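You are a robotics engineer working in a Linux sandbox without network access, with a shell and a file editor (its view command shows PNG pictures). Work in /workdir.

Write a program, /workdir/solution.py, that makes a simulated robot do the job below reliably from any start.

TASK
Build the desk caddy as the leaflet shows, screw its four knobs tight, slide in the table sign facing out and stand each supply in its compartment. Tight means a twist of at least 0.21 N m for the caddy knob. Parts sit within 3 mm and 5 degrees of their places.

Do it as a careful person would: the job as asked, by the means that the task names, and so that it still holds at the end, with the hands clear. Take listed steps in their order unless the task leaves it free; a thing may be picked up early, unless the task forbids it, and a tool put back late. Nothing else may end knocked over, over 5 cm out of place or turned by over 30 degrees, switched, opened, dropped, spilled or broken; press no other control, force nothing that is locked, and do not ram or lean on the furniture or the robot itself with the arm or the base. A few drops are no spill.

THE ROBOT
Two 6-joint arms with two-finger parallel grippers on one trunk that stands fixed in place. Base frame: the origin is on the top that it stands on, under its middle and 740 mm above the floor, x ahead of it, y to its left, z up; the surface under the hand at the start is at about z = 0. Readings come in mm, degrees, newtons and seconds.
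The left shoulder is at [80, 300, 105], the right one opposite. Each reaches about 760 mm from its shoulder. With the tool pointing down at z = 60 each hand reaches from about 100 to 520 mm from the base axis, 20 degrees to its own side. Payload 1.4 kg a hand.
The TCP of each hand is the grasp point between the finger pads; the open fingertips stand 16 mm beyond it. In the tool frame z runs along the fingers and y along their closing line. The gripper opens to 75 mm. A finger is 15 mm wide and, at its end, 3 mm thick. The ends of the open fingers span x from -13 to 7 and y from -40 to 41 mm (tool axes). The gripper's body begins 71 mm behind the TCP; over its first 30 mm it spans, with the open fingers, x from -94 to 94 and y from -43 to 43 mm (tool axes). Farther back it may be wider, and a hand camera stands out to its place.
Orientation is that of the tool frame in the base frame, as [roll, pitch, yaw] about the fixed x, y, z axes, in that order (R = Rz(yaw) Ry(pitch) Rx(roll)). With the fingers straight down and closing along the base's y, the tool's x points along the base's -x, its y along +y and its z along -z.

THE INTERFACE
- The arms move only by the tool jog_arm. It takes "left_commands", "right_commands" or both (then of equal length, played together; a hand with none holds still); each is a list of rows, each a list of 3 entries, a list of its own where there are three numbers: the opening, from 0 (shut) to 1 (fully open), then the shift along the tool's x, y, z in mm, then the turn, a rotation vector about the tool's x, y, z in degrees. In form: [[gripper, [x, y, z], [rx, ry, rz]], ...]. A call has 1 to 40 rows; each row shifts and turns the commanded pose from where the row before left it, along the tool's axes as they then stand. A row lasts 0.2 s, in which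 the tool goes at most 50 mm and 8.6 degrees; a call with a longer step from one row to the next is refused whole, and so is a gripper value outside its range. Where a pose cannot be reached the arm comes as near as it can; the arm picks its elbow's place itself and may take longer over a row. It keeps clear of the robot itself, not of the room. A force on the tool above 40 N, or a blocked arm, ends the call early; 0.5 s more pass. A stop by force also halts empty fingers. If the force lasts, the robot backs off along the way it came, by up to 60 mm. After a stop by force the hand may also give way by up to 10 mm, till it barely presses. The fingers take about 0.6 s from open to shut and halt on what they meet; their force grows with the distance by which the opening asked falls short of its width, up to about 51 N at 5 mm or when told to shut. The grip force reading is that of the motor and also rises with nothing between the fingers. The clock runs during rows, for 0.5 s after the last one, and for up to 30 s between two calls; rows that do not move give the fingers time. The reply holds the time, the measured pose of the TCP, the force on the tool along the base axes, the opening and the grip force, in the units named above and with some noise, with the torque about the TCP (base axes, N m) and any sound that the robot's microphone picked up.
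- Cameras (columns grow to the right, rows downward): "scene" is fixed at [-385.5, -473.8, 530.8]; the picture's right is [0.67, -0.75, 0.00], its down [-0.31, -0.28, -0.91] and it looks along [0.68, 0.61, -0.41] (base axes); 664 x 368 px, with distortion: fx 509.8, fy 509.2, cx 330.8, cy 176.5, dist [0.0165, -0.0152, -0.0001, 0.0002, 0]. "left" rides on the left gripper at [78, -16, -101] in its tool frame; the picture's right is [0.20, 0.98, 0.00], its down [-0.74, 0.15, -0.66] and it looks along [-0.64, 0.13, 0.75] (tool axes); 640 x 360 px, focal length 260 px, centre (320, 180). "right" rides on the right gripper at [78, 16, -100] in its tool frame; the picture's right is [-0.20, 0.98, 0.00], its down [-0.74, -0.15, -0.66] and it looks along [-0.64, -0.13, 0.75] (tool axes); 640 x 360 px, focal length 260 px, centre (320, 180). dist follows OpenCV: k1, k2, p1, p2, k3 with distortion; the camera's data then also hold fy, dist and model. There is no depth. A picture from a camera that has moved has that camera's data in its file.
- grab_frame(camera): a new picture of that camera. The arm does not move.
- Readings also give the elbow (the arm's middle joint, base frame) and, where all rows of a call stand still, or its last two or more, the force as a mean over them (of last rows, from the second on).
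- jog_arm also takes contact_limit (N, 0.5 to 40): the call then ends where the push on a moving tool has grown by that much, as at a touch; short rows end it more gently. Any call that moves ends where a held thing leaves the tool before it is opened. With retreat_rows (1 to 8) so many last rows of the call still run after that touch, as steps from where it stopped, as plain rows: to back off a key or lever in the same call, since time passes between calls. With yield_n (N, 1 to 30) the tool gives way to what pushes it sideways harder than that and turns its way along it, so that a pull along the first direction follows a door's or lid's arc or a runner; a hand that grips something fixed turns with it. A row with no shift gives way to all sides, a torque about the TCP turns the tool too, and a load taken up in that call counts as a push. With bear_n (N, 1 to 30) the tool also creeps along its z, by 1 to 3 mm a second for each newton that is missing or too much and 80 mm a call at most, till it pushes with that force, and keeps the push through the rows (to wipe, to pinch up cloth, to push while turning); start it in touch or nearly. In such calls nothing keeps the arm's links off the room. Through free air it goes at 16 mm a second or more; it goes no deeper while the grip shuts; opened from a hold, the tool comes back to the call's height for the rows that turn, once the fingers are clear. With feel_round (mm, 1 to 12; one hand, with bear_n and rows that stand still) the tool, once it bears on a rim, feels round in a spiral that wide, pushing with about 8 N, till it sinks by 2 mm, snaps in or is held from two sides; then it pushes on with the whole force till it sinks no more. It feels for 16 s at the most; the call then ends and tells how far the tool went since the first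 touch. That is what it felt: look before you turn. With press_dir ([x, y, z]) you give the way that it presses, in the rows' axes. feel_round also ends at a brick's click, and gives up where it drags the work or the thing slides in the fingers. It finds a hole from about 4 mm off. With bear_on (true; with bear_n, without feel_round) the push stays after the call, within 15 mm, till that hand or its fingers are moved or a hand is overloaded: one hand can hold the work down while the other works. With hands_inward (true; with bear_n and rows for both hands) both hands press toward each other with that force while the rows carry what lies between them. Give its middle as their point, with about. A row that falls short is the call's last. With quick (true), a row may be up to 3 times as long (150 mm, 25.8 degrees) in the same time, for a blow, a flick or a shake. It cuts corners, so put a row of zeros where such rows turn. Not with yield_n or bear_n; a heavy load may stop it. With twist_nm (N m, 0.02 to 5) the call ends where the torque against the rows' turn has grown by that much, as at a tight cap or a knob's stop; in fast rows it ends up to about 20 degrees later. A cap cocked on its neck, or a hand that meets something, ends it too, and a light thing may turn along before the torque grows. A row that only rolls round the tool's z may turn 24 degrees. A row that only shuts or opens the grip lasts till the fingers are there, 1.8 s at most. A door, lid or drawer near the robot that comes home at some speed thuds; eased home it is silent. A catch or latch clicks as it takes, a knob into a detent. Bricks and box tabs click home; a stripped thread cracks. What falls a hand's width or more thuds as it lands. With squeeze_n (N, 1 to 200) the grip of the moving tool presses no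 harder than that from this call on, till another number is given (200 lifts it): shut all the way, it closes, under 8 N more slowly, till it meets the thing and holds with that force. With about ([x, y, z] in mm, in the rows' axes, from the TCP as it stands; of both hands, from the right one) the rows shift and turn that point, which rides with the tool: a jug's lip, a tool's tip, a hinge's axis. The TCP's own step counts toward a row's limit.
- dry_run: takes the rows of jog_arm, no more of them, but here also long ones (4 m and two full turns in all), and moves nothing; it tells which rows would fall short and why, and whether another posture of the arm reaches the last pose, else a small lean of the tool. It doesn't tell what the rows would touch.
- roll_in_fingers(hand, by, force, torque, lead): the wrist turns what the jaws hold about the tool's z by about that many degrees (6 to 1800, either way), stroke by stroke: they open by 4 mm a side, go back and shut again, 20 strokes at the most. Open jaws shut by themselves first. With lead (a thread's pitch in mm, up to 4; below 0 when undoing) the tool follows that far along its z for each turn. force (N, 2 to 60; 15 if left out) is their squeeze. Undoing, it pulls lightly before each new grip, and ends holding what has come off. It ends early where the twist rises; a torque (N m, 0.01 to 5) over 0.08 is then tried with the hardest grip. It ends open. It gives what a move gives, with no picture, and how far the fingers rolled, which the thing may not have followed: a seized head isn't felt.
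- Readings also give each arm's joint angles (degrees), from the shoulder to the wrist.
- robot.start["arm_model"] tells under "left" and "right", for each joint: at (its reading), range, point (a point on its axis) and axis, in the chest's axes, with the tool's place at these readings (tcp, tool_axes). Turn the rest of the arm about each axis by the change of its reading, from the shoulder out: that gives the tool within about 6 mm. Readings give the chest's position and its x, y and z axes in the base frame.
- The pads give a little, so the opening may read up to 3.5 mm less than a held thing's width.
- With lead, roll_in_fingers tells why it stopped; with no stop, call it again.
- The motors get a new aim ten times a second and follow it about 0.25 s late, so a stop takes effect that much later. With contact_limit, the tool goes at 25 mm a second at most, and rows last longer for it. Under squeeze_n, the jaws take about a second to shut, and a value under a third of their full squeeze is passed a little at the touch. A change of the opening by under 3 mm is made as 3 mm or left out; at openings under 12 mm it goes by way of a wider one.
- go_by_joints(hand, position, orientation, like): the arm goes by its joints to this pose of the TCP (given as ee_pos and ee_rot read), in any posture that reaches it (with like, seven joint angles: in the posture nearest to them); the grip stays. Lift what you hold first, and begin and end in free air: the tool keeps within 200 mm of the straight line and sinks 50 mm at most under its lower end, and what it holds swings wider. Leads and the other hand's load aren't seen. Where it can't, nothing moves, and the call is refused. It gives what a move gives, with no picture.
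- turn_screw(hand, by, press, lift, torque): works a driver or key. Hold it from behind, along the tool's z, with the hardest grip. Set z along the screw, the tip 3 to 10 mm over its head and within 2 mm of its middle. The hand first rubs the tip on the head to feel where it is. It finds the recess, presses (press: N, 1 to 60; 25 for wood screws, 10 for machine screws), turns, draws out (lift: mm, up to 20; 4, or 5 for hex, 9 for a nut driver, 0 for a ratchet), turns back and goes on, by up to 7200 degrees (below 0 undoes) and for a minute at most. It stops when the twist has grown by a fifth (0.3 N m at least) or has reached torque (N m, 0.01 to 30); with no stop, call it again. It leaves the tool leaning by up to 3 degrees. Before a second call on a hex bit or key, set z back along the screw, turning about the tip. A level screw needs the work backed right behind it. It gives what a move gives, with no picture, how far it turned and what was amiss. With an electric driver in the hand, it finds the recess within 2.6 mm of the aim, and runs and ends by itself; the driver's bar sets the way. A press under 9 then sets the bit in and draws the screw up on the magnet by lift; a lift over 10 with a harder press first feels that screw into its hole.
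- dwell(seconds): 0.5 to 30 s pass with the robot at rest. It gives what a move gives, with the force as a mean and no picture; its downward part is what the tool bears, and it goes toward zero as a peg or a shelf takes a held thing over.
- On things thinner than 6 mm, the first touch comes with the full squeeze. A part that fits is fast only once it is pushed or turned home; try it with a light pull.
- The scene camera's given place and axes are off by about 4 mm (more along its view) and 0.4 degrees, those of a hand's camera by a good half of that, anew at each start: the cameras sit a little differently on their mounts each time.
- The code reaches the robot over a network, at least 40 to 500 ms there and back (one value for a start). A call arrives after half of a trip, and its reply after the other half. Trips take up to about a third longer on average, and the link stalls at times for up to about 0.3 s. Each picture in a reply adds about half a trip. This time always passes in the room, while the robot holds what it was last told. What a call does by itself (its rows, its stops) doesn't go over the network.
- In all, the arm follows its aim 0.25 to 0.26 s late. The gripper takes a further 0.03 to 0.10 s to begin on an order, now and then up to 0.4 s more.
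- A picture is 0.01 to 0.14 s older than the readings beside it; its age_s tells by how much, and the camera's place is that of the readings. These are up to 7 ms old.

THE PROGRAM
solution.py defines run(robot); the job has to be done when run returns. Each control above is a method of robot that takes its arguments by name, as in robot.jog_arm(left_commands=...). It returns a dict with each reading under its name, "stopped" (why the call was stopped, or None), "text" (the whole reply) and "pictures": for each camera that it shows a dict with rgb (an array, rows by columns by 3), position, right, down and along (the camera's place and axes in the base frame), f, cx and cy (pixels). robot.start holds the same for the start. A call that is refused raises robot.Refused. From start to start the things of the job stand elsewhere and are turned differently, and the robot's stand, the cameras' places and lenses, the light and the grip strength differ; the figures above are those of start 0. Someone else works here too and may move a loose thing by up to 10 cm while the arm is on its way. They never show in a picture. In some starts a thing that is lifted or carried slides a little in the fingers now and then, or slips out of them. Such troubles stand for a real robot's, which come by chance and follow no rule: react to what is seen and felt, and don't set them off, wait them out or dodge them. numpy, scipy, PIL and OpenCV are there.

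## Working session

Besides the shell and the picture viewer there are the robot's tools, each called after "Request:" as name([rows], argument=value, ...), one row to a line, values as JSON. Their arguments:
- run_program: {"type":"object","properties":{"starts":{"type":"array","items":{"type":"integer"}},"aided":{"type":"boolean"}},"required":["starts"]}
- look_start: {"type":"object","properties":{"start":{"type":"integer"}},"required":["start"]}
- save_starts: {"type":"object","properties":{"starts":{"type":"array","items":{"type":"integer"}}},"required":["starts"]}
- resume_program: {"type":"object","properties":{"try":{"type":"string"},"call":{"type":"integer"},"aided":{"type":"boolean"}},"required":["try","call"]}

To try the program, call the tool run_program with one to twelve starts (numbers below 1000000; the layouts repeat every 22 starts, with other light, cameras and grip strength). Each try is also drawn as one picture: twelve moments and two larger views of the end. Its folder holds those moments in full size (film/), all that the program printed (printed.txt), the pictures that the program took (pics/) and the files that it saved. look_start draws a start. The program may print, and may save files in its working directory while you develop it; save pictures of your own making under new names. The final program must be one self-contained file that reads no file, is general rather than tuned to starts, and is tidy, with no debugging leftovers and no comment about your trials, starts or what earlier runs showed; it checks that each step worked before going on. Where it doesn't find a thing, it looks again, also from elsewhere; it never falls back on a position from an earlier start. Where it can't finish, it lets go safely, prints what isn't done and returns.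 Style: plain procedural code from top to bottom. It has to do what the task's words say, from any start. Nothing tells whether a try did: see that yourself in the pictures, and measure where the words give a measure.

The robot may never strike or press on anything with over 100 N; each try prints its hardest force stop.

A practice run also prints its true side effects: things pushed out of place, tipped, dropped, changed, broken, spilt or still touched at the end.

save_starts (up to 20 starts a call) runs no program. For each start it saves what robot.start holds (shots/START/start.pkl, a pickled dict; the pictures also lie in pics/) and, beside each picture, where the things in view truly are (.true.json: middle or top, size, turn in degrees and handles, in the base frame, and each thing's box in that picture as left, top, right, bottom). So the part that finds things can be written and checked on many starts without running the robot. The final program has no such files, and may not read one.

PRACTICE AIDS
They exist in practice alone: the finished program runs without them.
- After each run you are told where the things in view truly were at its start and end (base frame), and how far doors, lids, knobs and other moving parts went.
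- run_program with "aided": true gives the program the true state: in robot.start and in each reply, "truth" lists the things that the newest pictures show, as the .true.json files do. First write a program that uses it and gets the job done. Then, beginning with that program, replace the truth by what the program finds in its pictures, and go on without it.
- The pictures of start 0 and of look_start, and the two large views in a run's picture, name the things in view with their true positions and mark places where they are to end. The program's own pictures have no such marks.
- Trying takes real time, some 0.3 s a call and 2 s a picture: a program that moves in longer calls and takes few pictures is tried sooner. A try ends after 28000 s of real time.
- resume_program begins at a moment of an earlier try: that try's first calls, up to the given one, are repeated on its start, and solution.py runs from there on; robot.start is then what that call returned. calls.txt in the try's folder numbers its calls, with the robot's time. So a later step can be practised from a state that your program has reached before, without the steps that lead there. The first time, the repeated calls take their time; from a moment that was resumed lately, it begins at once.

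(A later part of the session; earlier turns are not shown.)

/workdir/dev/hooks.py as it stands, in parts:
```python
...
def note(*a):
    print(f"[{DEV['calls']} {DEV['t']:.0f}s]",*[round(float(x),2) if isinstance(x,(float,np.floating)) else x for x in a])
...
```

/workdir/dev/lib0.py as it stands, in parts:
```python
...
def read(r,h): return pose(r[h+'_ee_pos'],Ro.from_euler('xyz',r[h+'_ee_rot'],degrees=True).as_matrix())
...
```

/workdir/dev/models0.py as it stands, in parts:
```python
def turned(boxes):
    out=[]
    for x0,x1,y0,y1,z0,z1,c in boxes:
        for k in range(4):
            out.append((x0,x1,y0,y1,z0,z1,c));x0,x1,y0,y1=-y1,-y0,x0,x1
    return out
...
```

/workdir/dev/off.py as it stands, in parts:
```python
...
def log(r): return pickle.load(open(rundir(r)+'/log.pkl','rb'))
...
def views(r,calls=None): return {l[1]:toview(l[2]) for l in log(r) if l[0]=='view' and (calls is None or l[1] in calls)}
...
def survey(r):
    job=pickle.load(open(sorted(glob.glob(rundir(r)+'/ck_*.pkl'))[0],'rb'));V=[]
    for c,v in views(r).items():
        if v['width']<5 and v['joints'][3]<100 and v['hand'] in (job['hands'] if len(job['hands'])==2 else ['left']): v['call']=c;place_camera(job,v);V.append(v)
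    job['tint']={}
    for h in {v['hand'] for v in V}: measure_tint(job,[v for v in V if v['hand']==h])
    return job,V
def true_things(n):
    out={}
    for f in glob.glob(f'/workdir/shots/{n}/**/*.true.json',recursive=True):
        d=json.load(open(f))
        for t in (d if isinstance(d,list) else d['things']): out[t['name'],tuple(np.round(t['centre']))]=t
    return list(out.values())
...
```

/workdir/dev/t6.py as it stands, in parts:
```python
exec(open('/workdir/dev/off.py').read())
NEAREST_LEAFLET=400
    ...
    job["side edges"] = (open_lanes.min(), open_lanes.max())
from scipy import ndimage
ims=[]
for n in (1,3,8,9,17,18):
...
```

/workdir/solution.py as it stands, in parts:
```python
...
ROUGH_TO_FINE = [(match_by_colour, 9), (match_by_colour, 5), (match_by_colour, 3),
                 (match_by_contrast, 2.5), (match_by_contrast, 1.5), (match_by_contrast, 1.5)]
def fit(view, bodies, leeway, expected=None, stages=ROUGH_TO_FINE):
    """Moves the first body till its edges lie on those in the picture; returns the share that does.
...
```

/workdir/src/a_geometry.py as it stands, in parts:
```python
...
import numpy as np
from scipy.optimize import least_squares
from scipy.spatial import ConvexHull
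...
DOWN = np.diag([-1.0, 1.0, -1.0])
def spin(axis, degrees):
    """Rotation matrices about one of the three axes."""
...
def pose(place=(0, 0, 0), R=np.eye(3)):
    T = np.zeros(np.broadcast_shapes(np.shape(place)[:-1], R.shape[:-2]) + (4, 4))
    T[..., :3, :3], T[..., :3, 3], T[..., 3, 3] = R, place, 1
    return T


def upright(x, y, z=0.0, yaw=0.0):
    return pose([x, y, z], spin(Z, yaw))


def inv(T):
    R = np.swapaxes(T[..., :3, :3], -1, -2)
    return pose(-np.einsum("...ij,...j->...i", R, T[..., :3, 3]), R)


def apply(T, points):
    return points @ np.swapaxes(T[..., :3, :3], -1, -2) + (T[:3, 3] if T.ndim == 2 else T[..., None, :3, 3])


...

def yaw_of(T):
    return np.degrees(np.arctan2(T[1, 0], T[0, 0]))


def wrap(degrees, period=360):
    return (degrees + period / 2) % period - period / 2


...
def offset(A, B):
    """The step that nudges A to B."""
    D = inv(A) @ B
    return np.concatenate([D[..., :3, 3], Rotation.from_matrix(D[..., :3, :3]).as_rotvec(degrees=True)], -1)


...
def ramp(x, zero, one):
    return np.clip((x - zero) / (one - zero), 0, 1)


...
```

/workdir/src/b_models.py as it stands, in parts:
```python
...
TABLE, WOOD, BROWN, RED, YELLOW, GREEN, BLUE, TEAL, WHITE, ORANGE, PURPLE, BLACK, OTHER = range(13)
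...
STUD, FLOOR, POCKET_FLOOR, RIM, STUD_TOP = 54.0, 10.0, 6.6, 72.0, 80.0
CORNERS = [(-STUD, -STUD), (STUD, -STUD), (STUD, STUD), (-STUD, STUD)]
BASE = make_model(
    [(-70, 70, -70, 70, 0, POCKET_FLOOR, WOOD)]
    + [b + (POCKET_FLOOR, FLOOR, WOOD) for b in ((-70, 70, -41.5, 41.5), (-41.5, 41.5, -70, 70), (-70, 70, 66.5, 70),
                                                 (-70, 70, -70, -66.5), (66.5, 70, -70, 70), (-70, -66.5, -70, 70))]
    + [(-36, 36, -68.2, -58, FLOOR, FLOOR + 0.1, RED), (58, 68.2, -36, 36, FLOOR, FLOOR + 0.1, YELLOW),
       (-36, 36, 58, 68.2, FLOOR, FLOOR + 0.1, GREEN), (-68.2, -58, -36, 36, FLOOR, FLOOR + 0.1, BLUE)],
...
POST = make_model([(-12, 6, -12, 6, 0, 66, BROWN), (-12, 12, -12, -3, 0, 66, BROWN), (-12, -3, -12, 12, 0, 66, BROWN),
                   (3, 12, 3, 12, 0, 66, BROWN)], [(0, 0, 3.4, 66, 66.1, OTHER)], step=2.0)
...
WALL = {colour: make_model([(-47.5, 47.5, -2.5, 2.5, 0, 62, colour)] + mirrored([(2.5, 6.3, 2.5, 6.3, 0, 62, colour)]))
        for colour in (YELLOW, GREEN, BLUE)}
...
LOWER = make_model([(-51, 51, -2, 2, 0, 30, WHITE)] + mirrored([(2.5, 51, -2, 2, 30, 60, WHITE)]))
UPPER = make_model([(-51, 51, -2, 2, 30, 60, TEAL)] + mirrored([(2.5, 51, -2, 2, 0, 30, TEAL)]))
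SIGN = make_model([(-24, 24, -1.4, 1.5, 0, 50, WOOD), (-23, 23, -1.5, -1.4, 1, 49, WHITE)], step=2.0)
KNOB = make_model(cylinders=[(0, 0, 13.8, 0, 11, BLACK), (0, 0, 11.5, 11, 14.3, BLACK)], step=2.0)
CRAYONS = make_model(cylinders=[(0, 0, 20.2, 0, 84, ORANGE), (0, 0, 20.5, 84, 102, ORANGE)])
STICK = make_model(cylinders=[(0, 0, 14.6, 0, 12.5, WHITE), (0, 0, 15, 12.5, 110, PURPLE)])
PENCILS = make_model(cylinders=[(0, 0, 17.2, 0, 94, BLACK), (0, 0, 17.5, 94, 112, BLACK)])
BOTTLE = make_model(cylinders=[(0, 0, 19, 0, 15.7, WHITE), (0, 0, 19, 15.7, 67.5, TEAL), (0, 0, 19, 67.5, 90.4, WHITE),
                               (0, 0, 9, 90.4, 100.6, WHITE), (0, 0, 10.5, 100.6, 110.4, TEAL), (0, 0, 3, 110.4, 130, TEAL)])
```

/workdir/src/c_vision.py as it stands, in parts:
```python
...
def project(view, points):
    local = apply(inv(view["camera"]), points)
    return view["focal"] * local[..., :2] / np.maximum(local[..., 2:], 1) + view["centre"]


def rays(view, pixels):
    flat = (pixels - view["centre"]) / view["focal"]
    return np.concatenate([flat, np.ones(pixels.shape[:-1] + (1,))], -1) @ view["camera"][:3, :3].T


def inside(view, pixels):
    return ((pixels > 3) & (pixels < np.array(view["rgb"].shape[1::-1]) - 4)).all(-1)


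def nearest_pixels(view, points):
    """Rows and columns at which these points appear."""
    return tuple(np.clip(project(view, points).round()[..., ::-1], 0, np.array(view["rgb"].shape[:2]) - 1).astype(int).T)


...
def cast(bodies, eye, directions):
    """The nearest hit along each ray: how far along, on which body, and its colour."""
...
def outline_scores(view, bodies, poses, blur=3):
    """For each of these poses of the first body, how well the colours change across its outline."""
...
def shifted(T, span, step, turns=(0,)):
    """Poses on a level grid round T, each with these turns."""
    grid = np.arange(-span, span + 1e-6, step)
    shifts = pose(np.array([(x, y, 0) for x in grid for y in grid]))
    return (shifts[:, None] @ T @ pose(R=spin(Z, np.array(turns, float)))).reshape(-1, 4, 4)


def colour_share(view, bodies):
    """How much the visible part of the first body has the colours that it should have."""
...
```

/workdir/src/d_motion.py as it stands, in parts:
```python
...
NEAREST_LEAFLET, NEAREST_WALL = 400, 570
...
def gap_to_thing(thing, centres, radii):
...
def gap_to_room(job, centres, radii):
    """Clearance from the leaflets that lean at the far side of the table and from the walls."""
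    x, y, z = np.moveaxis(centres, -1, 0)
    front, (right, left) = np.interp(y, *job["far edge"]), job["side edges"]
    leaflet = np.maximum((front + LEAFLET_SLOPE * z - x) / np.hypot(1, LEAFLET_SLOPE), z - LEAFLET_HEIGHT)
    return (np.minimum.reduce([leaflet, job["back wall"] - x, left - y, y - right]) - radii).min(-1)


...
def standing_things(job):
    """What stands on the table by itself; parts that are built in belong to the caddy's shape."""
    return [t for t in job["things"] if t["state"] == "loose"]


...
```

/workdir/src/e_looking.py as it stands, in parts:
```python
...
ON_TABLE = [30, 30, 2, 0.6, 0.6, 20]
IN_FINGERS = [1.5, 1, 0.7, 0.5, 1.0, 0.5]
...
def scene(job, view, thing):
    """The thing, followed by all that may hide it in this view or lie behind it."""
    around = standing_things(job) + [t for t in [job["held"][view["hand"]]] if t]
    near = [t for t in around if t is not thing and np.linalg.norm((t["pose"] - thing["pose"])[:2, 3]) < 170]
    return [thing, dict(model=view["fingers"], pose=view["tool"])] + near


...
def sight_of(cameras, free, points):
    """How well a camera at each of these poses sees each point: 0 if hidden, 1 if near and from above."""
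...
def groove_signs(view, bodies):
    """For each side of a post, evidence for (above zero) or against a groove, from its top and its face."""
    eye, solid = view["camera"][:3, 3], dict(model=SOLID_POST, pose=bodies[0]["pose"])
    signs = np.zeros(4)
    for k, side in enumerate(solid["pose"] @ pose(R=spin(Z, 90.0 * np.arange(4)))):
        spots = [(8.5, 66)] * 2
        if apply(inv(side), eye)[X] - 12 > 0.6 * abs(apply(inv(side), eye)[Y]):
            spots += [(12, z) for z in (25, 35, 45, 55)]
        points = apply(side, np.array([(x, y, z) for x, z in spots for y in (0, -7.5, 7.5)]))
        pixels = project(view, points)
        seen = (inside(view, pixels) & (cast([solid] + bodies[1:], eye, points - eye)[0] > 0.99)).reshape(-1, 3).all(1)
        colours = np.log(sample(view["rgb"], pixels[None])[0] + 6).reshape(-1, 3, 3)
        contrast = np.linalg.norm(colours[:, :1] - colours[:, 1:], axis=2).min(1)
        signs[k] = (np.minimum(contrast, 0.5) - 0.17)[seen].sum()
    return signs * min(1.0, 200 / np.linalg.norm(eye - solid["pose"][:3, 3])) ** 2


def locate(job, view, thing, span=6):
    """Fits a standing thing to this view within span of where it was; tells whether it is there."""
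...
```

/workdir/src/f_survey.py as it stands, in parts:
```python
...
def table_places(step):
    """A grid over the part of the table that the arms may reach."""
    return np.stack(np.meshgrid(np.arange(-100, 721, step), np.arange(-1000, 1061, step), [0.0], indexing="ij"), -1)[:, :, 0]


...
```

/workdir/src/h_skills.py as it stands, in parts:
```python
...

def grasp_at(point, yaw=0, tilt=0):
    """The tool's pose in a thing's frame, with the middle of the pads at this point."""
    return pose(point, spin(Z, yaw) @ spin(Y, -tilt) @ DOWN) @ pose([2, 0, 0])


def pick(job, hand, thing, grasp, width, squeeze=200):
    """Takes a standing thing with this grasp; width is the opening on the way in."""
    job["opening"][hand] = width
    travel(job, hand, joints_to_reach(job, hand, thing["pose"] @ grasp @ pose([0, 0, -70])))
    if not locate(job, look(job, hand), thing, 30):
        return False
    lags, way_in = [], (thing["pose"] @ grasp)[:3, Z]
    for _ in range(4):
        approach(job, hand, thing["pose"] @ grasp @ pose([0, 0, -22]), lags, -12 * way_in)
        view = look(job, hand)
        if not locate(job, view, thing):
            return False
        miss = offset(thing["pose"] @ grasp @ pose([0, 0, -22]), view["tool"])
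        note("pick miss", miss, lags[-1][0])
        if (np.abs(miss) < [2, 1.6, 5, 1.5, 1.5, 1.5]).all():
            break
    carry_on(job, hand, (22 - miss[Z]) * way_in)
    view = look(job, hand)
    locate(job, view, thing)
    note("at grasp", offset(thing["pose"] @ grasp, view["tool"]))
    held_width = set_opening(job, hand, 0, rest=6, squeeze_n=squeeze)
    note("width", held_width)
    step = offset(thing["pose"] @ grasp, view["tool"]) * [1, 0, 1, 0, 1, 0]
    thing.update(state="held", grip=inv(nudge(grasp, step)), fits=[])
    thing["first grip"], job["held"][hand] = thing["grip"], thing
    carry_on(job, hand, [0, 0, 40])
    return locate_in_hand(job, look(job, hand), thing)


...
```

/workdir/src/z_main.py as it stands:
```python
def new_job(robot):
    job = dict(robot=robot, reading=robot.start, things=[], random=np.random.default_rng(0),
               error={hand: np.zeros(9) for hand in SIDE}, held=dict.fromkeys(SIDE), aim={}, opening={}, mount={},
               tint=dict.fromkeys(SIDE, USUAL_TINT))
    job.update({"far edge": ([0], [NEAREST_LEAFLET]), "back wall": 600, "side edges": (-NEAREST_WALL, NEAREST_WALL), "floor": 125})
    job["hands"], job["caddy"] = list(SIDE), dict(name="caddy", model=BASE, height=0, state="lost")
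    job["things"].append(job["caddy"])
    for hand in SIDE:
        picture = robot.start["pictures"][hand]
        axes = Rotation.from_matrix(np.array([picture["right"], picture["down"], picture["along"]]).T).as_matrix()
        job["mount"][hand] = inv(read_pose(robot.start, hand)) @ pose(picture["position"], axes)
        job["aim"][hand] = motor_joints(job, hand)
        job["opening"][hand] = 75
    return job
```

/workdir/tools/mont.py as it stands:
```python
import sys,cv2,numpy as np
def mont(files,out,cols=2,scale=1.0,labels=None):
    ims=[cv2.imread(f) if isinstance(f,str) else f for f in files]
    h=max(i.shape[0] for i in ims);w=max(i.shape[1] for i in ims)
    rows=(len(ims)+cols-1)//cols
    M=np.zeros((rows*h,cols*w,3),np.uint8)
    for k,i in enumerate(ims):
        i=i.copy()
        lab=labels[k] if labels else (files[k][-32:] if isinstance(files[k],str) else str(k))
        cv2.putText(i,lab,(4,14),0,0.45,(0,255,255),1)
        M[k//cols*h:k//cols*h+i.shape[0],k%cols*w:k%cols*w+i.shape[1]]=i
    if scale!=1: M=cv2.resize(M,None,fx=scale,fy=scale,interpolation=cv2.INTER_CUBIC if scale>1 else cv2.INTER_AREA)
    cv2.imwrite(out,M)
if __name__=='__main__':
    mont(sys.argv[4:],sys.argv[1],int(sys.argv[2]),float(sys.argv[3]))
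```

View /workdir/v/a.png

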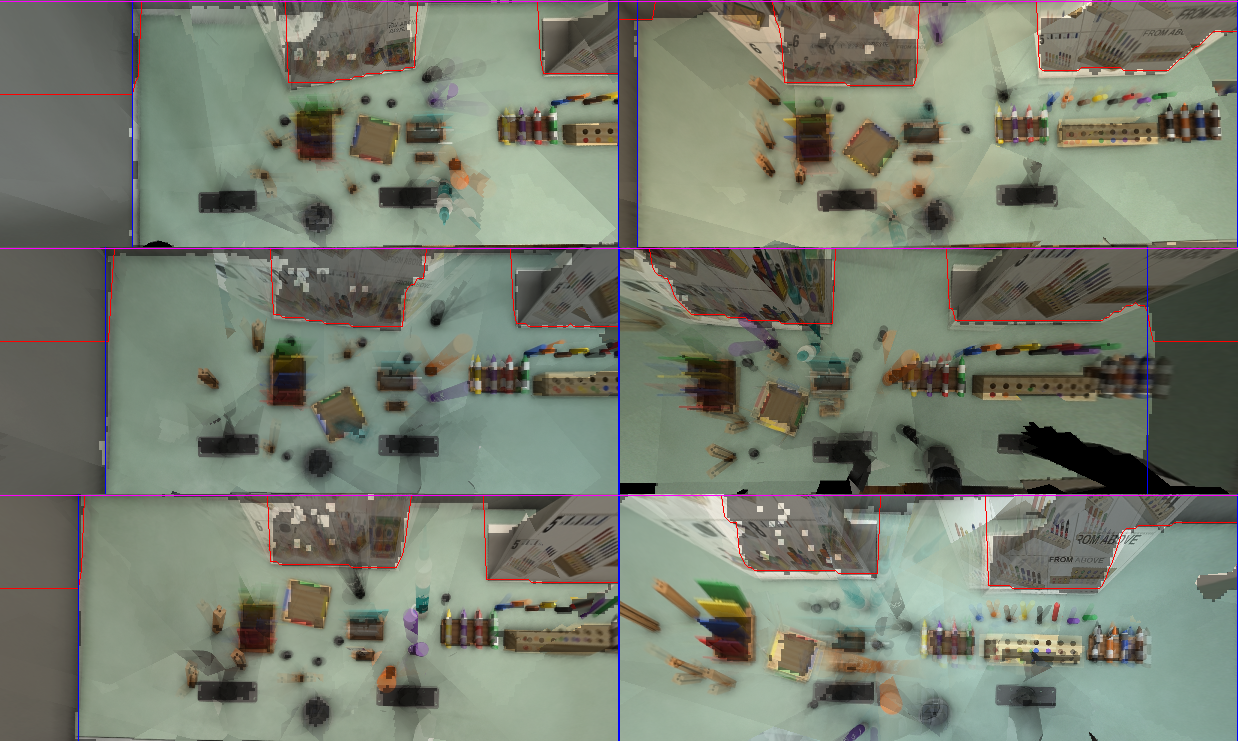

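```bash
cd /workdir && python3 - <<'E'
s=open('src/a_geometry.py').read()
s=s.replace("from scipy.optimize","from scipy import ndimage\nfrom scipy.optimize")
s=s.replace('''def yaw_of(T):
    return np.degrees(np.arctan2(T[1, 0], T[0, 0]))
''','''def turned(T, degrees):
    """T turned about the vertical through its origin."""
    return pose(T[..., :3, 3], spin(Z, np.array(degrees, float)) @ T[..., :3, :3])


def yaw_of(T):
    return np.degrees(np.arctan2(T[1, 0], T[0, 0]))
''')
open('src/a_geometry.py','w').write(s)
s=open('src/c_vision.py').read()
s=s.replace("(shifts[:, None] @ T @ pose(R=spin(Z, np.array(turns, float)))).reshape(-1, 4, 4)","(shifts[:, None] @ turned(T, turns)).reshape(-1, 4, 4)")
open('src/c_vision.py','w').write(s)
E
cat > src/g_finding.py <<'E'
def table_share(views, points):
    """For each point, how much of the sight of it goes through to the bare table."""
    sight, table = np.zeros((2, len(points)))
    for view in views:
        weight = sight_of(view["camera"], view["free"], points)
        weight = weight ** 2 * (weight > 0.04)
        sight, table = sight + weight, table + weight * view["like"][TABLE][nearest_pixels(view, points)]
    return table / (sight + 1e-9)


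def map_room(job, views):
    """Notes where the table is bare, and where the leaflets and the walls begin."""
    places = table_places(10)
    x, y = places[:, 0, X], places[0, :, Y]
    job["bare"] = table_share(views, places.reshape(-1, 3)).reshape(len(x), len(y)) > 0.15
    covered = ~ndimage.binary_opening(job["bare"], np.ones((3, 3))) & (x > NEAREST_LEAFLET)[:, None]
    far = np.where(ndimage.binary_opening(covered, np.ones((7, 9))), x[:, None], x[-1]).min(0) - 5
    job["far edge"], job["back wall"] = (y, ndimage.minimum_filter1d(far, 5)), np.percentile(far, 85)
    lanes = y[job["bare"][x < NEAREST_LEAFLET].mean(0) > 0.25]
    job["side edges"] = (lanes.min(initial=-NEAREST_WALL), lanes.max(initial=NEAREST_WALL))


def agreement(views, poses, marks):
    """For each pose, how well the views agree that these marks, (x, y, z, colour), have their colours."""
    points = apply(poses, marks[:, :3]).reshape(-1, 3)
    colours = np.tile(marks[:, 3].astype(int), len(poses))
    sight, match = np.full(len(points), 0.15), np.zeros(len(points))
    for view in views:
        weight = sight_of(view["camera"], view["free"], points) ** 0.7
        seen = np.flatnonzero(weight > 0.1)
        rows, columns = nearest_pixels(view, points[seen])
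        sight[seen] += weight[seen]
        match[seen] += weight[seen] * (view["like"][colours[seen], rows, columns] - 0.7 * view["like"][TABLE, rows, columns])
    return (match / sight).reshape(len(poses), -1).mean(1)


def likely_poses(job, views, thing, rest, count=8):
    """Where the thing may be in this resting pose: its colours are there, and free air is round it."""
    places = table_places(6).reshape(-1, 3)
    places = places[gap_to_room(job, places[:, None], 0) > 0]
    for known in standing_things(job):
        places = places[gap_to_thing(known, places[:, None] + [0, 0, 8], 0) > 2]
    first = agreement(views, pose(places) @ rest, thing["marks"][:1])
    places = places[np.argsort(-first)[:min(500, (first > 0.12).sum())]]
    poses = (pose(places)[:, None] @ turned(rest, np.arange(0, 360, 10) if has_heading(thing, rest) else [0])).reshape(-1, 4, 4)
    scores = agreement(views, poses, thing["marks"]) if len(poses) else np.zeros(0)
    best = np.argsort(-scores)[:1500]
    poses, scores = poses[best], scores[best]
    low, high = thing["model"]["bounds"]
    middle = (low + high) / 2 + [0, 0, 0.25 * high[Z]]
    shell = np.vstack([np.where(np.eye(3), side, middle) for side in (low - 10, high + 10)])[[0, 1, 3, 4, 5]]
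    scores *= 0.2 + ramp(table_share(views, apply(poses, shell).reshape(-1, 3)), 0, 0.4).reshape(-1, 5).mean(1)
    found = []
    while len(found) < count and scores.max(initial=0) > 0.12:
        found.append(poses[scores.argmax()])
        note("likely", thing["name"], scores.max(), found[-1][:2, 3], yaw_of(found[-1]))
        scores[np.linalg.norm((poses - found[-1])[:, :2, 3], axis=1) < 24] = 0
    return found


def has_heading(thing, rest):
    return len(thing["model"]["low"]) > 0 or rest[Z, Z] < 0.9


def confirm(job, views, thing, guess):
    """Fits the thing to the views that show the guessed place best; tells whether they bear it out."""
    corners = apply(guess, np.array(thing["model"]["bounds"]))
    sights = np.array([sight_of(v["camera"], v["free"], corners).min() for v in views])
    hits = []
    for n in np.argsort(-sights)[:min(6, (sights > 0.05).sum())]:
        seen = dict(thing, pose=guess, **({key: hits[-1][key] for key in ("pose", "signs")} if hits else {}))
        if locate(job, views[n], seen, 12, strict=True):
            hits.append(seen)
        if len(hits) == 3:
            break
    if len(hits) < min(2, max(1, (sights > 0.2).sum())):
        return False
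    place = np.median([hit["pose"][:2, 3] for hit in hits], 0)
    thing.update(hits[-1], state="loose", pose=pose([*place, guess[Z, 3]], levelled(hits[-1]["pose"], guess)[:3, :3]))
    return True


def find(job, views, things):
    """Looks for these like things in the views."""
    for rest in things[0]["rests"]:
        for guess in likely_poses(job, views, things[0], rest):
            lost = [t for t in things if t["state"] == "lost"]
            if lost and confirm(job, views, dict(lost[0], rest=rest), guess):
                pass


E
grep -n "def locate" -A28 src/e_looking.py | head -40
```

```text
192:def locate(job, view, thing, span=6):
193-    """Fits a standing thing to this view within span of where it was; tells whether it is there."""
194-    seen = dict(thing)
195-    bodies = [seen] + scene(job, view, thing)[1:]
196-    round_one = len(thing["model"]["low"]) == 0
197-    turns = [0] if round_one else range(-45, 45, 9) if thing["model"] is POST else (-6, -3, 0, 3, 6)
198-    for reach, step, angles, blur in ((span, 4, turns, 4), (4, 1.5, [0] if round_one else (-3, 0, 3), 2))[span < 10:]:
199-        poses = shifted(seen["pose"], reach, step, angles)
200-        seen["pose"] = poses[outline_scores(view, bodies, poses, blur).argmax()]
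201-    level = seen["pose"]
202-    share = fit(view, bodies, ON_TABLE[:5] + [0.01 if round_one else 20], level, ROUGH_TO_FINE[1:])
203-    if thing["model"] is POST:
204-        unmoved = (np.abs(offset(thing["pose"], seen["pose"])) < 12).all()
205-        signs = groove_signs(view, bodies) + unmoved * thing.get("grooves", 0)
206-        quarter = np.argmax(signs + np.roll(signs, -1))
207-        seen["grooves"] = np.roll(signs, -quarter)
208-        note("grooves", quarter, seen["grooves"])
209-        if quarter:
210-            seen["pose"], level = seen["pose"] @ upright(0, 0, 0, 90 * quarter), level @ upright(0, 0, 0, 90 * quarter)
211-            share = fit(view, bodies, ON_TABLE, level, ROUGH_TO_FINE[2:])
212-    colours = colour_share(view, bodies)
213-    note("locate", thing["name"], share, colours, offset(thing["pose"], seen["pose"]))
214-    if share < 0.4 or colours < 0.3:
215-        return False
216-    thing.update(seen)
217-    return True
218-
219-
220:def locate_in_hand(job, view, thing):
221-    """Fits the held thing to this view; tells whether it is in the fingers. The grip is the median of fits that agree."""
222-    seen, tool = dict(thing), view["tool"]
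223-    bodies = [seen] + scene(job, view, thing)[1:]
224-    leeway = np.abs(thing["grip"][:3, :3].T) @ np.reshape(IN_FINGERS, (2, 3)).T
225-    share = fit(view, bodies, leeway.T.ravel(), tool @ thing["first grip"], ROUGH_TO_FINE[1:])
226-    colours = colour_share(view, bodies)
227-    note("in hand", thing["name"], share, colours, offset(tool @ thing["grip"], seen["pose"]))
228-    if share < 0.4 or colours < 0.3:
229-        return False
230-    slid = np.abs(offset(tool @ thing["grip"], seen["pose"])).max() > 1.5
231-    thing["fits"] = ([] if slid else thing["fits"][-4:]) + [offset(tool @ thing["first grip"], seen["pose"])]
```

```bash
cd /workdir && python3 - <<'E'
s=open('src/a_geometry.py').read()
s=s.replace('''def wrap(''','''def levelled(T, rest):
    """The pose nearest to T in which a thing rests on the table as it does in the pose rest."""
    return pose(T[:3, 3] * [1, 1, 0]) @ turned(rest, yaw_of(T @ inv(rest)))


def wrap(''')
open('src/a_geometry.py','w').write(s)
s=open('src/e_looking.py').read()
s=s.replace('''    return signs * min(1.0, 200 / np.linalg.norm(eye - solid["pose"][:3, 3])) ** 2
''','''    return signs + np.roll(signs, -1)


def face_signs(view, bodies):
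    """Evidence that a plate is the way round that it is thought to be, and the other way, from its ribs or its face."""
    telling = np.array([(a * x, b * y, z) for x, y, z in ((4.4, 5, 61.5), (18, 1.5, 42)) for a in (-1, 1) for b in (-1, 1)])
    pixels = project(view, apply(bodies[0]["pose"], telling))
    pixels = pixels[inside(view, pixels)]
    columns, rows = pixels.round().astype(int).T
    expected = []
    for turn in (0, 180):
        plate = dict(bodies[0], pose=bodies[0]["pose"] @ upright(0, 0, 0, turn))
        _, who, colour = cast([plate] + bodies[1:], view["camera"][:3, 3], rays(view, pixels))
        expected.append(np.where(who == 0, colour, OTHER))
    return np.array([(view["like"][mine, rows, columns] - 0.5)[(mine != theirs) & (mine != OTHER)].sum(dtype=float)
                     for mine, theirs in (expected, expected[::-1])])
''')
s=s.replace('''    """For each side of a post, evidence for (above zero) or against a groove, from its top and its face."""''','''    """For each quarter turn of a post, evidence that its grooves are on those sides, from its top and its faces."""''')
a=s.index("def locate(");b=s.index("def locate_in_hand")
s=s[:a]+'''def has_heading(thing):
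    return len(thing["model"]["low"]) > 0 or thing["rest"][Z, Z] < 0.9


def locate(job, view, thing, span=6, least=0.4):
    """Fits a standing thing to this view within span of where it was; tells whether it is there."""
    seen = dict(thing)
    bodies = [seen] + scene(job, view, thing)[1:]
    turns = range(-45, 45, 9) if thing["model"] is POST else range(-9, 10, 3)
    for reach, step, angles, blur in ((span, 4, turns, 4), (4, 1.5, (-3, 0, 3), 2))[span < 10:]:
        poses = shifted(seen["pose"], reach, step, angles if has_heading(thing) else [0])
        seen["pose"] = poses[outline_scores(view, bodies, poses, blur).argmax()]
    level, leeway = levelled(seen["pose"], thing["rest"]), own_axes(thing["rest"], ON_TABLE)
    leeway[5] *= 1 if len(thing["model"]["low"]) else 1e-3
    share = fit(view, bodies, leeway, level, ROUGH_TO_FINE[1:])
    if len(thing["signs"]) > 1:
        signs = (groove_signs if thing["model"] is POST else face_signs)(view, bodies)
        signs *= min(1.0, 200 / np.linalg.norm((view["camera"] - seen["pose"])[:3, 3])) ** 2
        signs += thing["signs"] * (np.abs(offset(thing["pose"], seen["pose"])) < 25).all()
        seen["signs"], turn = np.roll(signs, -signs.argmax()), upright(0, 0, 0, 360 / len(signs) * signs.argmax())
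        note("signs", signs)
        if signs.argmax():
            seen["pose"] = seen["pose"] @ turn
            share = fit(view, bodies, own_axes(turn, leeway), level @ turn, ROUGH_TO_FINE[2:])
            seen["rest"] = thing["rest"] @ turn
    colours = colour_share(view, bodies)
    note("locate", thing["name"], share, colours, offset(thing["pose"], seen["pose"]))
    if share < least or colours < 0.75 * least:
        return False
    thing.update(seen)
    return True


def own_axes(T, leeway):
    """A leeway along and about the outer axes, put into those of the pose T."""
    return (np.reshape(leeway, (2, 3)) @ np.abs(T[:3, :3])).ravel()


'''+s[b:]
s=s.replace('''    leeway = np.abs(thing["grip"][:3, :3].T) @ np.reshape(IN_FINGERS, (2, 3)).T
    share = fit(view, bodies, leeway.T.ravel(), tool''','''    share = fit(view, bodies, own_axes(thing["grip"], IN_FINGERS), tool''')
open('src/e_looking.py','w').write(s)

s=open('src/g_finding.py').read()
a=s.index("def likely_poses")
s=s[:a]+'''def likely_poses(job, views, thing):
    """Where the thing may be, the best first: its colours are there, and free air is round it."""
    places = table_places(6).reshape(-1, 3)
    places = places[gap_to_room(job, places[:, None], 0) > 0]
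    for known in standing_things(job):
        places = places[gap_to_thing(known, places[:, None] + [0, 0, 22], 0) > 2]
    first = agreement(views, pose(places) @ thing["rest"], thing["marks"][:2])
    places = places[np.argsort(-first)[:max(1, min(500, (first > 0.1).sum()))]]
    poses = (pose(places)[:, None] @ turned(thing["rest"], range(0, 360, 10) if has_heading(thing) else [0])).reshape(-1, 4, 4)
    scores = agreement(views, poses, thing["marks"])
    low, high = thing["model"]["bounds"]
    shell = np.vstack([np.where(np.eye(3), side, [0, 0, 0.75 * high[Z]]) for side in (low - 10, high + 10)])[[0, 1, 3, 4, 5]]
    scores *= 0.2 + ramp(table_share(views, apply(poses, shell).reshape(-1, 3)), 0, 0.4).reshape(-1, 5).mean(1)
    found = []
    while len(found) < 10 and scores.max() > 0.1:
        found.append(poses[scores.argmax()])
        note("likely", thing["name"], scores.max(), found[-1][:2, 3], yaw_of(found[-1]))
        scores[np.linalg.norm((poses - found[-1])[:, :2, 3], axis=1) < 30] = 0
    return found


def confirm(job, views, thing):
    """Fits the thing to the views that show its supposed place best; tells whether they bear it out."""
    corners = apply(thing["pose"], np.array(thing["model"]["bounds"]))
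    sights = np.array([sight_of(v["camera"], v["free"], corners).min() for v in views])
    places = []
    for n in np.argsort(-sights)[:min(7, (sights > 0.05).sum())]:
        if len(places) < 4 and locate(job, views[n], thing, 12, 0.55):
            places.append(thing["pose"][:3, 3].copy())
            thing["pose"] = levelled(pose(np.median(places, 0), thing["pose"][:3, :3]), thing["rest"])
    return len(places) >= np.clip((sights > 0.2).sum(), 1, 2)


def find(job, views, things):
    """Looks in the views for those of these like things that are lost."""
    for rest in things[0]["rests"]:
        lost = [t for t in things if t["state"] == "lost"]
        for guess in likely_poses(job, views, dict(lost[0], rest=rest)) if lost else []:
            seen = dict(lost[0], rest=rest, pose=guess, signs=0 * lost[0]["signs"], state="loose")
            if confirm(job, views, seen) and all(gap_to_thing(t, guess[None, :3, 3] + [0, 0, 22], 0) > 2 for t in standing_things(job)):
                lost.pop(0).update(seen)
                note("found", seen["name"], seen["pose"][:3, 3], yaw_of(seen["pose"]), seen["signs"])
            if not lost:
                break


'''
open('src/g_finding.py','w').write(s)
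s=open('src/h_skills.py').read()
a=s.index("def grasp_at");b=s.index("def pick(")
s=s[:a]+s[b:]
open('src/h_skills.py','w').write(s)
s=open('src/z_main.py').read()
s=s.replace('''dict(name="caddy", model=BASE, height=0, state="lost")
    job["things"].append(job["caddy"])''','''dict(name="caddy", model=BASE, rest=np.eye(4), signs=np.zeros(1), state="lost")
    job["things"] = [job["caddy"]] + [dict(kind, state="lost") for kind in KINDS for _ in range(kind["count"])]''')
open('src/z_main.py','w').write(s)
E
cat > src/bb_kinds.py <<'E'
# ---------------------------------------------------------------- the parts and supplies

def grasp_at(point, yaw=0, tilt=0):
    """The tool's pose in a thing's frame, with the middle of the pads at this point."""
    return pose(point, spin(Z, yaw) @ spin(Y, -tilt) @ DOWN) @ pose([2, 0, 0])


def grasps_round(height, step, tilts=(-15, 0, 15, 30, 45, 60, 70)):
    return [grasp_at([0, 0, height], yaw, tilt) for yaw in range(0, 360, step) for tilt in tilts]


def grasps_across(height, xs=(0,), y=0, centred=False):
    """Grasps by the faces of a plate; a centred one has the fingers' broad part in the middle, not their pads."""
    return [upright(x, y, 0, yaw) @ grasp_at([(0.35 * tilt - 9) * centred, 0, height], 0, tilt)
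            for x in xs for yaw in (0, 180) for tilt in (-15, 0, 10, 20, 30)]


def kind(name, model, marks, grasps, thickness, seats, entry, count=1, look_alike=1, rack=False, squeeze=200):
    """What is known about one kind of thing.

    marks are points inside it with their colours, look_alike counts the turns at which it looks much the same,
    seats are its places in the caddy, and entry is how far above its seat it begins to go in.
    """
    return dict(name=name, model=model, marks=np.array(marks, float), grasps=np.array(grasps), thickness=thickness,
                seats=np.array(seats), entry=entry, count=count, signs=np.zeros(look_alike), squeeze=squeeze,
                rests=[pose([0, 0, RACK_FLOOR * rack])], rack=rack)


def plate_marks(colour, low=38):
    return [(0, 0, low, colour), (0, 0, low + 5, colour)] + [(x, 0, z, colour) for x in (-38, -15, 15, 38) for z in (38, 52)]


def wall_kind(name, colour, turn, grasps):
    return kind(name + " wall", WALL[colour], plate_marks(colour), grasps, 8.8, [upright(0, 0, 0, turn) @ upright(0, -STUD, FLOOR)],
                62.6, look_alike=2, rack=True)


def supply_kind(name, model, colours, height, x, y):
    return kind(name, model, [(0, 0, z, colour) for z, colour in zip((55, 28, 80, 100), colours)], grasps_round(height, 15),
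                2 * model["cylinders"][:, 2].max(), [upright(x, y, FLOOR, turn) for turn in range(0, 360, 15)], 62, squeeze=15)


RACK_FLOOR = 5.0
POSTS = [kind("post", POST, [(0, 0, z, BROWN) for z in (45, 30, 56)] + [(x, y, 50, BROWN) for x in (-8, 8) for y in (-8, 8)],
              grasps_round(56, 90), 24, [upright(x, y, POCKET_FLOOR, 90 * k) for k, (x, y) in enumerate(CORNERS)], 73.5, 4, 4)]
WALLS = [wall_kind("red", RED, 0, grasps_across(50, y=2.3, centred=True))] + [
    wall_kind(name, colour, turn, grasps_across(46, y=2.3)) for name, colour, turn in
    (("yellow", YELLOW, 90), ("green", GREEN, 180), ("blue", BLUE, 270))]
LOWERS = [kind("lower divider", LOWER, plate_marks(WHITE, 20), grasps_across(44), 4,
               [upright(0, 0, FLOOR, turn) for turn in (0, 180)], 62, rack=True)]
UPPERS = [kind("upper divider", UPPER, plate_marks(TEAL), grasps_across(48, (-25, 25), centred=True), 4,
               [upright(0, 0, FLOOR, turn) for turn in (90, 270)], 62, rack=True)]
KNOBS = [kind("knob", KNOB, [(0, 0, 7, BLACK), (0, 0, 10, BLACK), (7, 0, 7, BLACK), (-7, 0, 7, BLACK), (0, 7, 7, BLACK), (0, -7, 7, BLACK)],
              [grasp_at([0, 0, 19.5], yaw, tilt) @ pose([-2, 0, 0]) for yaw in range(0, 360, 15) for tilt in (0, 20, 40)], 27.6,
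              [upright(x, y, RIM + 0.6, turn) for x, y in CORNERS for turn in range(0, 360, 15)], 6.4, 4)]
SIGNS = [kind("table sign", SIGN, [(x, 0, z, colour) for x in (0, -17, 17) for z in (42, 28) for colour in (WOOD, WHITE)],
              [grasp_at([0, 0, 41], yaw, tilt) @ pose([-4, 0, -17]) for yaw in (0, 180) for tilt in (-15, 0, 15, 30)], 3,
              [upright(0, -58.6, 21)], 51, look_alike=2, rack=True)]
SUPPLIES = [supply_kind("glue bottle", BOTTLE, (TEAL, TEAL, WHITE, TEAL), 82, 25, 25),
            supply_kind("crayon tube", CRAYONS, [ORANGE] * 4, 88, -25, -25),
            supply_kind("glue stick", STICK, [PURPLE] * 4, 95, 25, -25),
            supply_kind("pencil tube", PENCILS, [BLACK] * 4, 98, -25, 25)]
KINDS = SUPPLIES + WALLS + UPPERS + LOWERS + SIGNS + POSTS + KNOBS


E
cat > dev/t8.py <<'E'
exec(open('/workdir/dev/off.py').read())
import time
_n=note
def note(*a):
    if len(sys.argv)>3 and any(k in ' '.join(map(str,a[:2])) for k in sys.argv[3:]): _n(*a)
def report(job,n):
    tr=true_things(n)
    for t in job['things'][1:]:
        key=t['name'].split()[0];c=[u for u in tr if key in u['name'] and (key!='glue' or t['name'] in u['name'])]
        if t['state']=='lost': print('  LOST',t['name']);continue
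        if not c: print('  ?',t['name'],t['pose'][:2,3]);continue
        u=min(c,key=lambda u:np.linalg.norm(t['pose'][:2,3]-u['centre'][:2]));d=np.linalg.norm(t['pose'][:2,3]-u['centre'][:2])
        a=wrap(yaw_of(t['pose'])-u['yaw'],360 if len(t['signs'])>1 else 180) if has_heading(t) else 0
        if d>14 or abs(a)>8: print('  OFF',t['name'],t['pose'][:2,3],u['centre'],round(a),t['signs'])
for n in map(int,sys.argv[2].split(',')):
    job,V=survey(f'{sys.argv[1]}_start{n}');t0=time.time();map_room(job,V)
    job['things']=[job['caddy']]+[dict(k,state='lost') for k in KINDS for _ in range(k['count'])]
    for k in KINDS: find(job,V,[t for t in job['things'] if t['name']==k['name']])
    print(n,len(V),'views',round(time.time()-t0),'s');report(job,n)
E
python3 dev/t8.py 025 1,3,8,17,9
```

```text
1 32 views 12 s
  OFF table sign [ 469.77 -757.36] [190.0, -355.0, 30.0] -34 [ 0.29 -0.3 ]
  OFF post [  91.08 -113.7 ] [347.0, -75.0, 33.0] -77 [ 2.48  0.63 -1.22  0.62]
  OFF knob [ 128.32 -189.32] [320.0, 104.0, 7.0] 0 [0.]
  OFF knob [ 387.73 -156.29] [320.0, 104.0, 7.0] 0 [0.]
  OFF knob [ 377.17 -242.22] [320.0, 104.0, 7.0] 0 [0.]
3 32 views 12 s
  OFF glue stick [587.67  -4.16] [576.0, -25.0, 55.0] 0 [0.]
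  OFF pencil tube [ 404.75 -226.46] [391.0, -231.0, 56.0] 0 [0.]
  OFF yellow wall [283.34 414.79] [294.0, 405.0, 36.0] 2 [ 0.71 -0.41]
  OFF table sign [ 282.43 -414.74] [190.0, 45.0, 30.0] 96 [ 0.04 -0.16]
  OFF post [147.18 556.38] [396.0, 527.0, 33.0] -100 [ 2.39  0.49 -0.3   1.6 ]
  OFF post [236.58 552.33] [396.0, 527.0, 33.0] -94 [ 0.85  0.11 -0.14  0.6 ]
  OFF post [382.2  538.61] [396.0, 527.0, 33.0] -88 [ 0.3   0.18 -0.01  0.11]
  OFF post [121.44 454.84] [396.0, 527.0, 33.0] 178 [ 2.18  0.59 -0.32  1.27]
  OFF knob [291.8  -93.37] [364.0, 20.0, 7.0] 0 [0.]
  OFF knob [ 402.97 -223.86] [364.0, 20.0, 7.0] 0 [0.]
8 32 views 19 s
  LOST glue bottle
  LOST lower divider
  LOST table sign
  OFF post [385.99 195.66] [388.0, 200.0, 33.0] -20 [ 0.05  0.04 -0.13 -0.12]
  ? knob [ 22.61 107.43]
  ? knob [ 348.73 -296.17]
  ? knob [ 469.89 -388.2 ]
  LOST knob
17 32 views 16 s
  OFF glue bottle [ 335.23 -343.72] [350.0, -332.0, 65.0] 0 [0.]
  ? crayon tube [ 125.59 -247.77]
  OFF glue stick [ 198.25 -317.6 ] [212.0, -308.0, 55.0] 0 [0.]
  ? table sign [321.14  42.62]
  OFF post [269.2  338.61] [263.0, 339.0, 33.0] 11 [ 1.27  0.54 -0.01  0.71]
  OFF post [ 88.4 419.2] [83.0, 419.0, 33.0] -25 [ 1.25  0.28 -0.29  0.68]
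  OFF knob [162.15   0.87] [236.0, -67.0, 7.0] 0 [0.]
  LOST knob
9 10 views 8 s
  OFF glue bottle [385.51 405.97] [388.0, 390.0, 65.0] 0 [0.]
  OFF glue stick [399.59 540.52] [404.0, 523.0, 55.0] 0 [0.]
  OFF red wall [186.6  720.85] [203.0, 705.0, 36.0] 0 [0.37 0.  ]
  OFF yellow wall [291.42 726.35] [294.0, 705.0, 36.0] -179 [ 0.21 -0.13]
  OFF green wall [340.47 742.16] [338.0, 705.0, 36.0] -178 [ 0.   -0.08]
  OFF blue wall [235.5  731.82] [250.0, 705.0, 36.0] 0 [0.13 0.  ]
  OFF lower divider [479.19 764.75] [255.0, 345.0, 35.0] -42 [0.]
  OFF table sign [225.48 440.58] [190.0, 345.0, 30.0] 156 [ 0.   -0.92]
  OFF post [ 19.2  681.88] [40.0, 663.0, 33.0] -2 [ 1.28  0.55 -0.1   0.63]
  OFF post [346.13 509.2 ] [351.0, 494.0, 33.0] -2 [ 1.34  0.11 -0.11  1.12]
  OFF post [133.64 646.4 ] [148.0, 627.0, 33.0] 1 [ 2.47  0.56 -0.33  1.58]
  OFF post [289.65 128.45] [351.0, 494.0, 33.0] 33 [ 0.   -0.03 -0.03  0.  ]
  ? knob [337.13 628.82]
  ? knob [ 104.96 -272.4 ]
  LOST knob
  LOST knob
```

```bash
cd /workdir && python3 - <<'E'
s=open('src/g_finding.py').read()
s=s.replace('''all(gap_to_thing(t, guess[None, :3, 3] + [0, 0, 22], 0) > 2 for t in standing_things(job))''','''is_vacant(job, seen["pose"][None, :3, 3])[0]''')
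s=s.replace('''    places = places[gap_to_room(job, places[:, None], 0) > 0]
    for known in standing_things(job):
        places = places[gap_to_thing(known, places[:, None] + [0, 0, 22], 0) > 2]
''','''    places = places[is_vacant(job, places)]
''')
s=s.replace('''def likely_poses(''','''def is_vacant(job, places):
    """Which of these places on the table are not taken by anything known."""
    spots = places[:, None] * [1, 1, 0] + [0, 0, 8]
    return np.min([gap_to_room(job, spots, 0)] + [gap_to_thing(t, spots, 8) for t in standing_things(job)], 0) > 0


def likely_poses(''')
open('src/g_finding.py','w').write(s)
s=open('dev/t8.py').read()
a=s.index("def report");b=s.index("for n in map")
s=s[:a]+s[b:].replace("report(job,n)","report(job,run_truth(f'{sys.argv[1]}_start{n}'))")
open('dev/t8.py','w').write(s)
E
cat >> dev/off.py <<'E'
def run_truth(r):
    out={}
    for l in log(r):
        if l[0]=='call':
            for t in l[4].get('truth') or []: out[t['name'],tuple(np.round(t['centre']))]=t
    return list(out.values())
def report(job,tr):
    pairs=[]
    for t in job['things']:
        key=t['name'].split()[0].replace('caddy','base');c=[u for u in tr if key in u['name'] and (key!='glue' or t['name'] in u['name'])]
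        if t['state']=='lost': print('  LOST',t['name'],[u['centre'] for u in c]);continue
        if not c: print('  ?',t['name'],t['pose'][:2,3]);continue
        pairs.append((t,min(c,key=lambda u:np.linalg.norm(t['pose'][:2,3]-u['centre'][:2]))))
    A=np.array([t['pose'][:3,3] for t,u in pairs]);B=np.array([u['centre'] for t,u in pairs])
    x=least_squares(lambda x:(apply(upright(x[0],x[1],0,x[2]),A)-B)[:,:2].ravel(),[0,0,0.],loss='cauchy',f_scale=4).x;D=np.linalg.norm((apply(upright(x[0],x[1],0,x[2]),A)-B)[:,:2],axis=1);print('  frame',x,'median',np.median(D).round(1))
    for (t,u),d in zip(pairs,D):
        a=wrap(yaw_of(t['pose'])+x[2]-u['yaw'],360 if len(t['signs'])>1 else 180) if has_heading(t) else 0
        if d>10 or abs(a)>8: print('  OFF',t['name'],t['pose'][:2,3],u['centre'],round(d),round(a),t['signs'])
E
python3 dev/t8.py 025 1,3,8,17
```

```text
1 32 views 13 s
  frame [ 1.18  0.57 -1.15] median 4.1Traceback (most recent call last):
  File "/workdir/dev/t8.py", line 10, in <module>
    print(n,len(V),'views',round(time.time()-t0),'s');report(job,run_truth(f'{sys.argv[1]}_start{n}'))
                                                      ~~~~~~^^^^^^^^^^^^^^^^^^^^^^^^^^^^^^^^^^^^^^^^^^
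  File "<string>", line 93, in report
KeyError: 'signs'
```

```bash
cd /workdir && sed -i "s/    job\['things'\]=\[job\['caddy'\]\]+/    job['caddy'].update(rest=np.eye(4),signs=np.zeros(1));job['things']=[job['caddy']]+/" dev/t8.py && python3 dev/t8.py 025 1,3,8,17; python3 dev/t8.py 025 8 sign lower knob | head -70
```

```text
1 32 views 12 s
  frame [ 1.18  0.57 -1.15] median 4.1
  OFF table sign [ 469.77 -757.36] [190.0, -355.0, 30.0] 489 -35 [ 0.29 -0.3 ]
  OFF knob [ 128.32 -189.32] [320.0, 104.0, 7.0] 353 0 [0.]
  OFF knob [ 387.73 -156.29] [320.0, 104.0, 7.0] 275 0 [0.]
  OFF knob [ 377.17 -242.22] [320.0, 104.0, 7.0] 357 0 [0.]
3 32 views 14 s
  LOST knob [[364.0, 20.0, 7.0], [386.0, 383.0, 7.0], [368.0, 314.0, 7.0]]
  frame [-5.5   0.99 -1.96] median 2.1
  OFF table sign [ 282.43 -414.74] [190.0, 45.0, 30.0] 474 94 [ 0.04 -0.16]
  OFF post [147.18 556.38] [160.0, 550.0, 33.0] 2 11 [ 2.39  0.49 -0.3   1.6 ]
  OFF post [382.2  538.61] [396.0, 527.0, 33.0] 1 -90 [ 0.3   0.18 -0.01  0.11]
  OFF post [121.44 454.84] [130.0, 450.0, 33.0] 2 14 [ 2.18  0.59 -0.32  1.27]
  OFF knob [291.8  -93.37] [364.0, 20.0, 7.0] 147 0 [0.]
8 32 views 17 s
  LOST glue bottle [[115.0, -100.0, 29.0]]
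  LOST lower divider [[255.0, -255.0, 35.0]]
  LOST table sign [[190.0, -255.0, 30.0]]
  ? knob [ 22.61 107.43]
  ? knob [ 348.73 -296.17]
  LOST knob []
  LOST knob []
  frame [-1.96  0.76  0.17] median 2.8
  OFF post [385.99 195.66] [388.0, 200.0, 33.0] 5 -20 [ 0.05  0.04 -0.13 -0.12]
  OFF post [263.93 349.62] [258.0, 340.0, 33.0] 12 1 [ 1.65  0.14 -0.25  1.26]
17 32 views 16 s
  LOST table sign [[190.0, -155.0, 30.0]]
  LOST knob [[236.0, -67.0, 7.0], [185.0, 104.0, 7.0]]
  frame [ 4.46 -4.54  1.59] median 2.7
  OFF post [269.2  338.61] [263.0, 339.0, 33.0] 3 12 [ 1.27  0.54 -0.01  0.71]
  OFF post [ 88.4 419.2] [83.0, 419.0, 33.0] 3 -24 [ 1.25  0.28 -0.29  0.68]
  OFF knob [162.15   0.87] [236.0, -67.0, 7.0] 97 0 [0.]
signs [0.   0.51]
signs [0.51 0.  ]
signs [0.81 0.  ]
signs [1.08 0.  ]
signs [-0.03  0.  ]
signs [-0.24  0.  ]
signs [0.19 0.  ]
signs [0.15 0.  ]
signs [0.15 0.  ]
signs [0.15 0.  ]
signs [0.33 0.  ]
signs [0.65 0.  ]
signs [0.86 0.  ]
signs [1. 0.]
signs [0.   0.45]
signs [0.72 0.  ]
signs [0.72 0.  ]
signs [0.84 0.  ]
signs [0.68 0.  ]
likely lower divider 0.66 [ 446. -244.] -50.0
likely lower divider 0.64 [ 446. -652.] 80.0
likely lower divider 0.56 [482. 122.] -150.0
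likely lower divider 0.49 [ 446. -712.] 80.0
likely lower divider 0.47 [ 446. -754.] 80.0
likely lower divider 0.47 [ 452. -124.] 40.0
likely lower divider 0.46 [ 440. -190.] 90.0
likely lower divider 0.43 [ 446. -682.] 80.0
likely lower divider 0.43 [470.  68.] 80.0
likely lower divider 0.43 [470.  38.] 40.0
locate lower divider 0.51 0.65 [20.53  5.02 -0.45 -0.98 -0.17  2.5 ]
locate lower divider 0.23 0.57 [-27.24   3.06  -1.07   0.3    0.26 -10.72]
locate lower divider 0.42 0.75 [13.54  0.81  0.05 -0.31 -0.12 11.78]
locate lower divider 0.21 0.62 [  9.04   8.73  -0.68   0.1   -0.28 -19.31]
locate lower divider 0.23 0.67 [-24.9   -0.14   0.18  -0.32  -0.05  -1.74]
locate lower divider 0.19 0.58 [-26.33  -0.28   0.24  -0.37  -0.06  -8.19]
locate lower divider 0.51 0.64 [-0.26  3.95  1.3   0.32 -0.36 -1.68]
locate lower divider 0.18 0.73 [ -6.58  -7.19  -0.89   0.08   0.   -37.36]
locate lower divider 0.4 0.88 [-18.87 -15.25   0.01  -0.1    0.05  -3.11]
locate lower divider 0.44 0.8 [-22.61 -16.87  -1.39  -0.27   0.68   9.19]
locate lower divider 0.44 0.95 [-37.66 -17.13  -1.26  -0.34  -0.29   9.17]
locate lower divider 0.41 0.91 [-36.31 -19.25   1.34   0.41   0.41   9.26]
locate lower divider 0.36 0.62 [-1.29 16.79 -1.84  0.35 -0.67 17.66]
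locate lower divider 0.24 0.37 [ 5.71 23.79  1.09  0.33  0.26 -0.28]
locate lower divider 0.26 0.58 [ 21.67 -26.22   0.18   0.2    0.13 -10.57]
locate lower divider 0.27 0.67 [21.5  -3.35  0.04 -0.04 -0.18 10.97]
locate lower divider 0.43 0.74 [8.33 4.23 0.81 0.17 0.19 4.67]
locate lower divider 0.38 0.72 [ 4.86 -2.77  0.07 -0.09  0.11 -6.61]
locate lower divider 0.47 0.65 [ 8.86 13.94 -0.56 -0.33 -0.08 12.24]
locate lower divider 0.53 0.86 [ 7.55 -8.87  0.18 -0.54  0.56  9.69]
locate lower divider 0.48 0.97 [ 4.03 -4.71  0.11 -0.22 -0.02  9.81]
locate lower divider 0.47 0.85 [-15.5  -10.7    3.22   0.45   0.33   9.66]
locate lower divider 0.45 0.95 [22.52 -6.51 -0.92  0.44 -0.26  9.29]
locate lower divider 0.52 0.9 [-36.54 -20.37  -0.27  -0.03  -0.17  10.56]
locate lower divider 0.52 0.88 [-22.58 -15.22  -0.36  -0.18  -0.09  10.51]
locate lower divider 0.5 0.98 [-22.49  -9.09  -0.02  -0.23   0.26   9.67]
locate lower divider 0.58 0.89 [ -8.53 -14.95  -1.84  -0.29   0.06  10.18]
locate lower divider 0.54 0.92 [22.69  3.62 -0.38 -0.35  0.34 -0.76]
locate lower divider 0.48 0.91 [ 6.82 -1.48 -1.58 -0.35 -0.28  0.68]
locate lower divider 0.26 0.83 [ -4.46 -18.07  -2.13  -0.09   0.27  18.95]
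locate lower divider 0.23 0.8 [-16.75  -9.9   -0.63  -0.6    0.08  17.21]
locate lower divider 0.37 0.7 [ 12.84 -19.64  -1.41  -0.14  -0.56   5.93]
locate lower divider 0.36 0.79 [-17.49  -7.45  -1.02   0.18   0.17  13.6 ]
locate lower divider 0.27 0.67 [ -9.04 -14.78   1.22   0.19  -0.06  -4.97]
locate lower divider 0.34 0.73 [-31.72  -0.67  -0.36   0.17   0.65  12.13]
locate lower divider 0.39 0.78 [-6.03  5.71  1.03  0.28  0.9  41.07]
locate lower divider 0.4 0.74 [-20.93  -9.25  -2.72  -0.5    0.27  -6.69]
locate lower divider 0.41 0.75 [-15.98 -10.58  -2.5   -0.74   0.63  -6.47]
locate lower divider 0.52 0.67 [-14.1   -9.92  -1.49  -0.12   0.03  -6.18]
locate lower divider 0.53 0.99 [15.35 -8.66  0.09  0.14  0.01 -6.62]
locate lower divider 0.42 0.73 [-7.86 -5.01 -4.07 -0.94 -0.57 -6.11]
```

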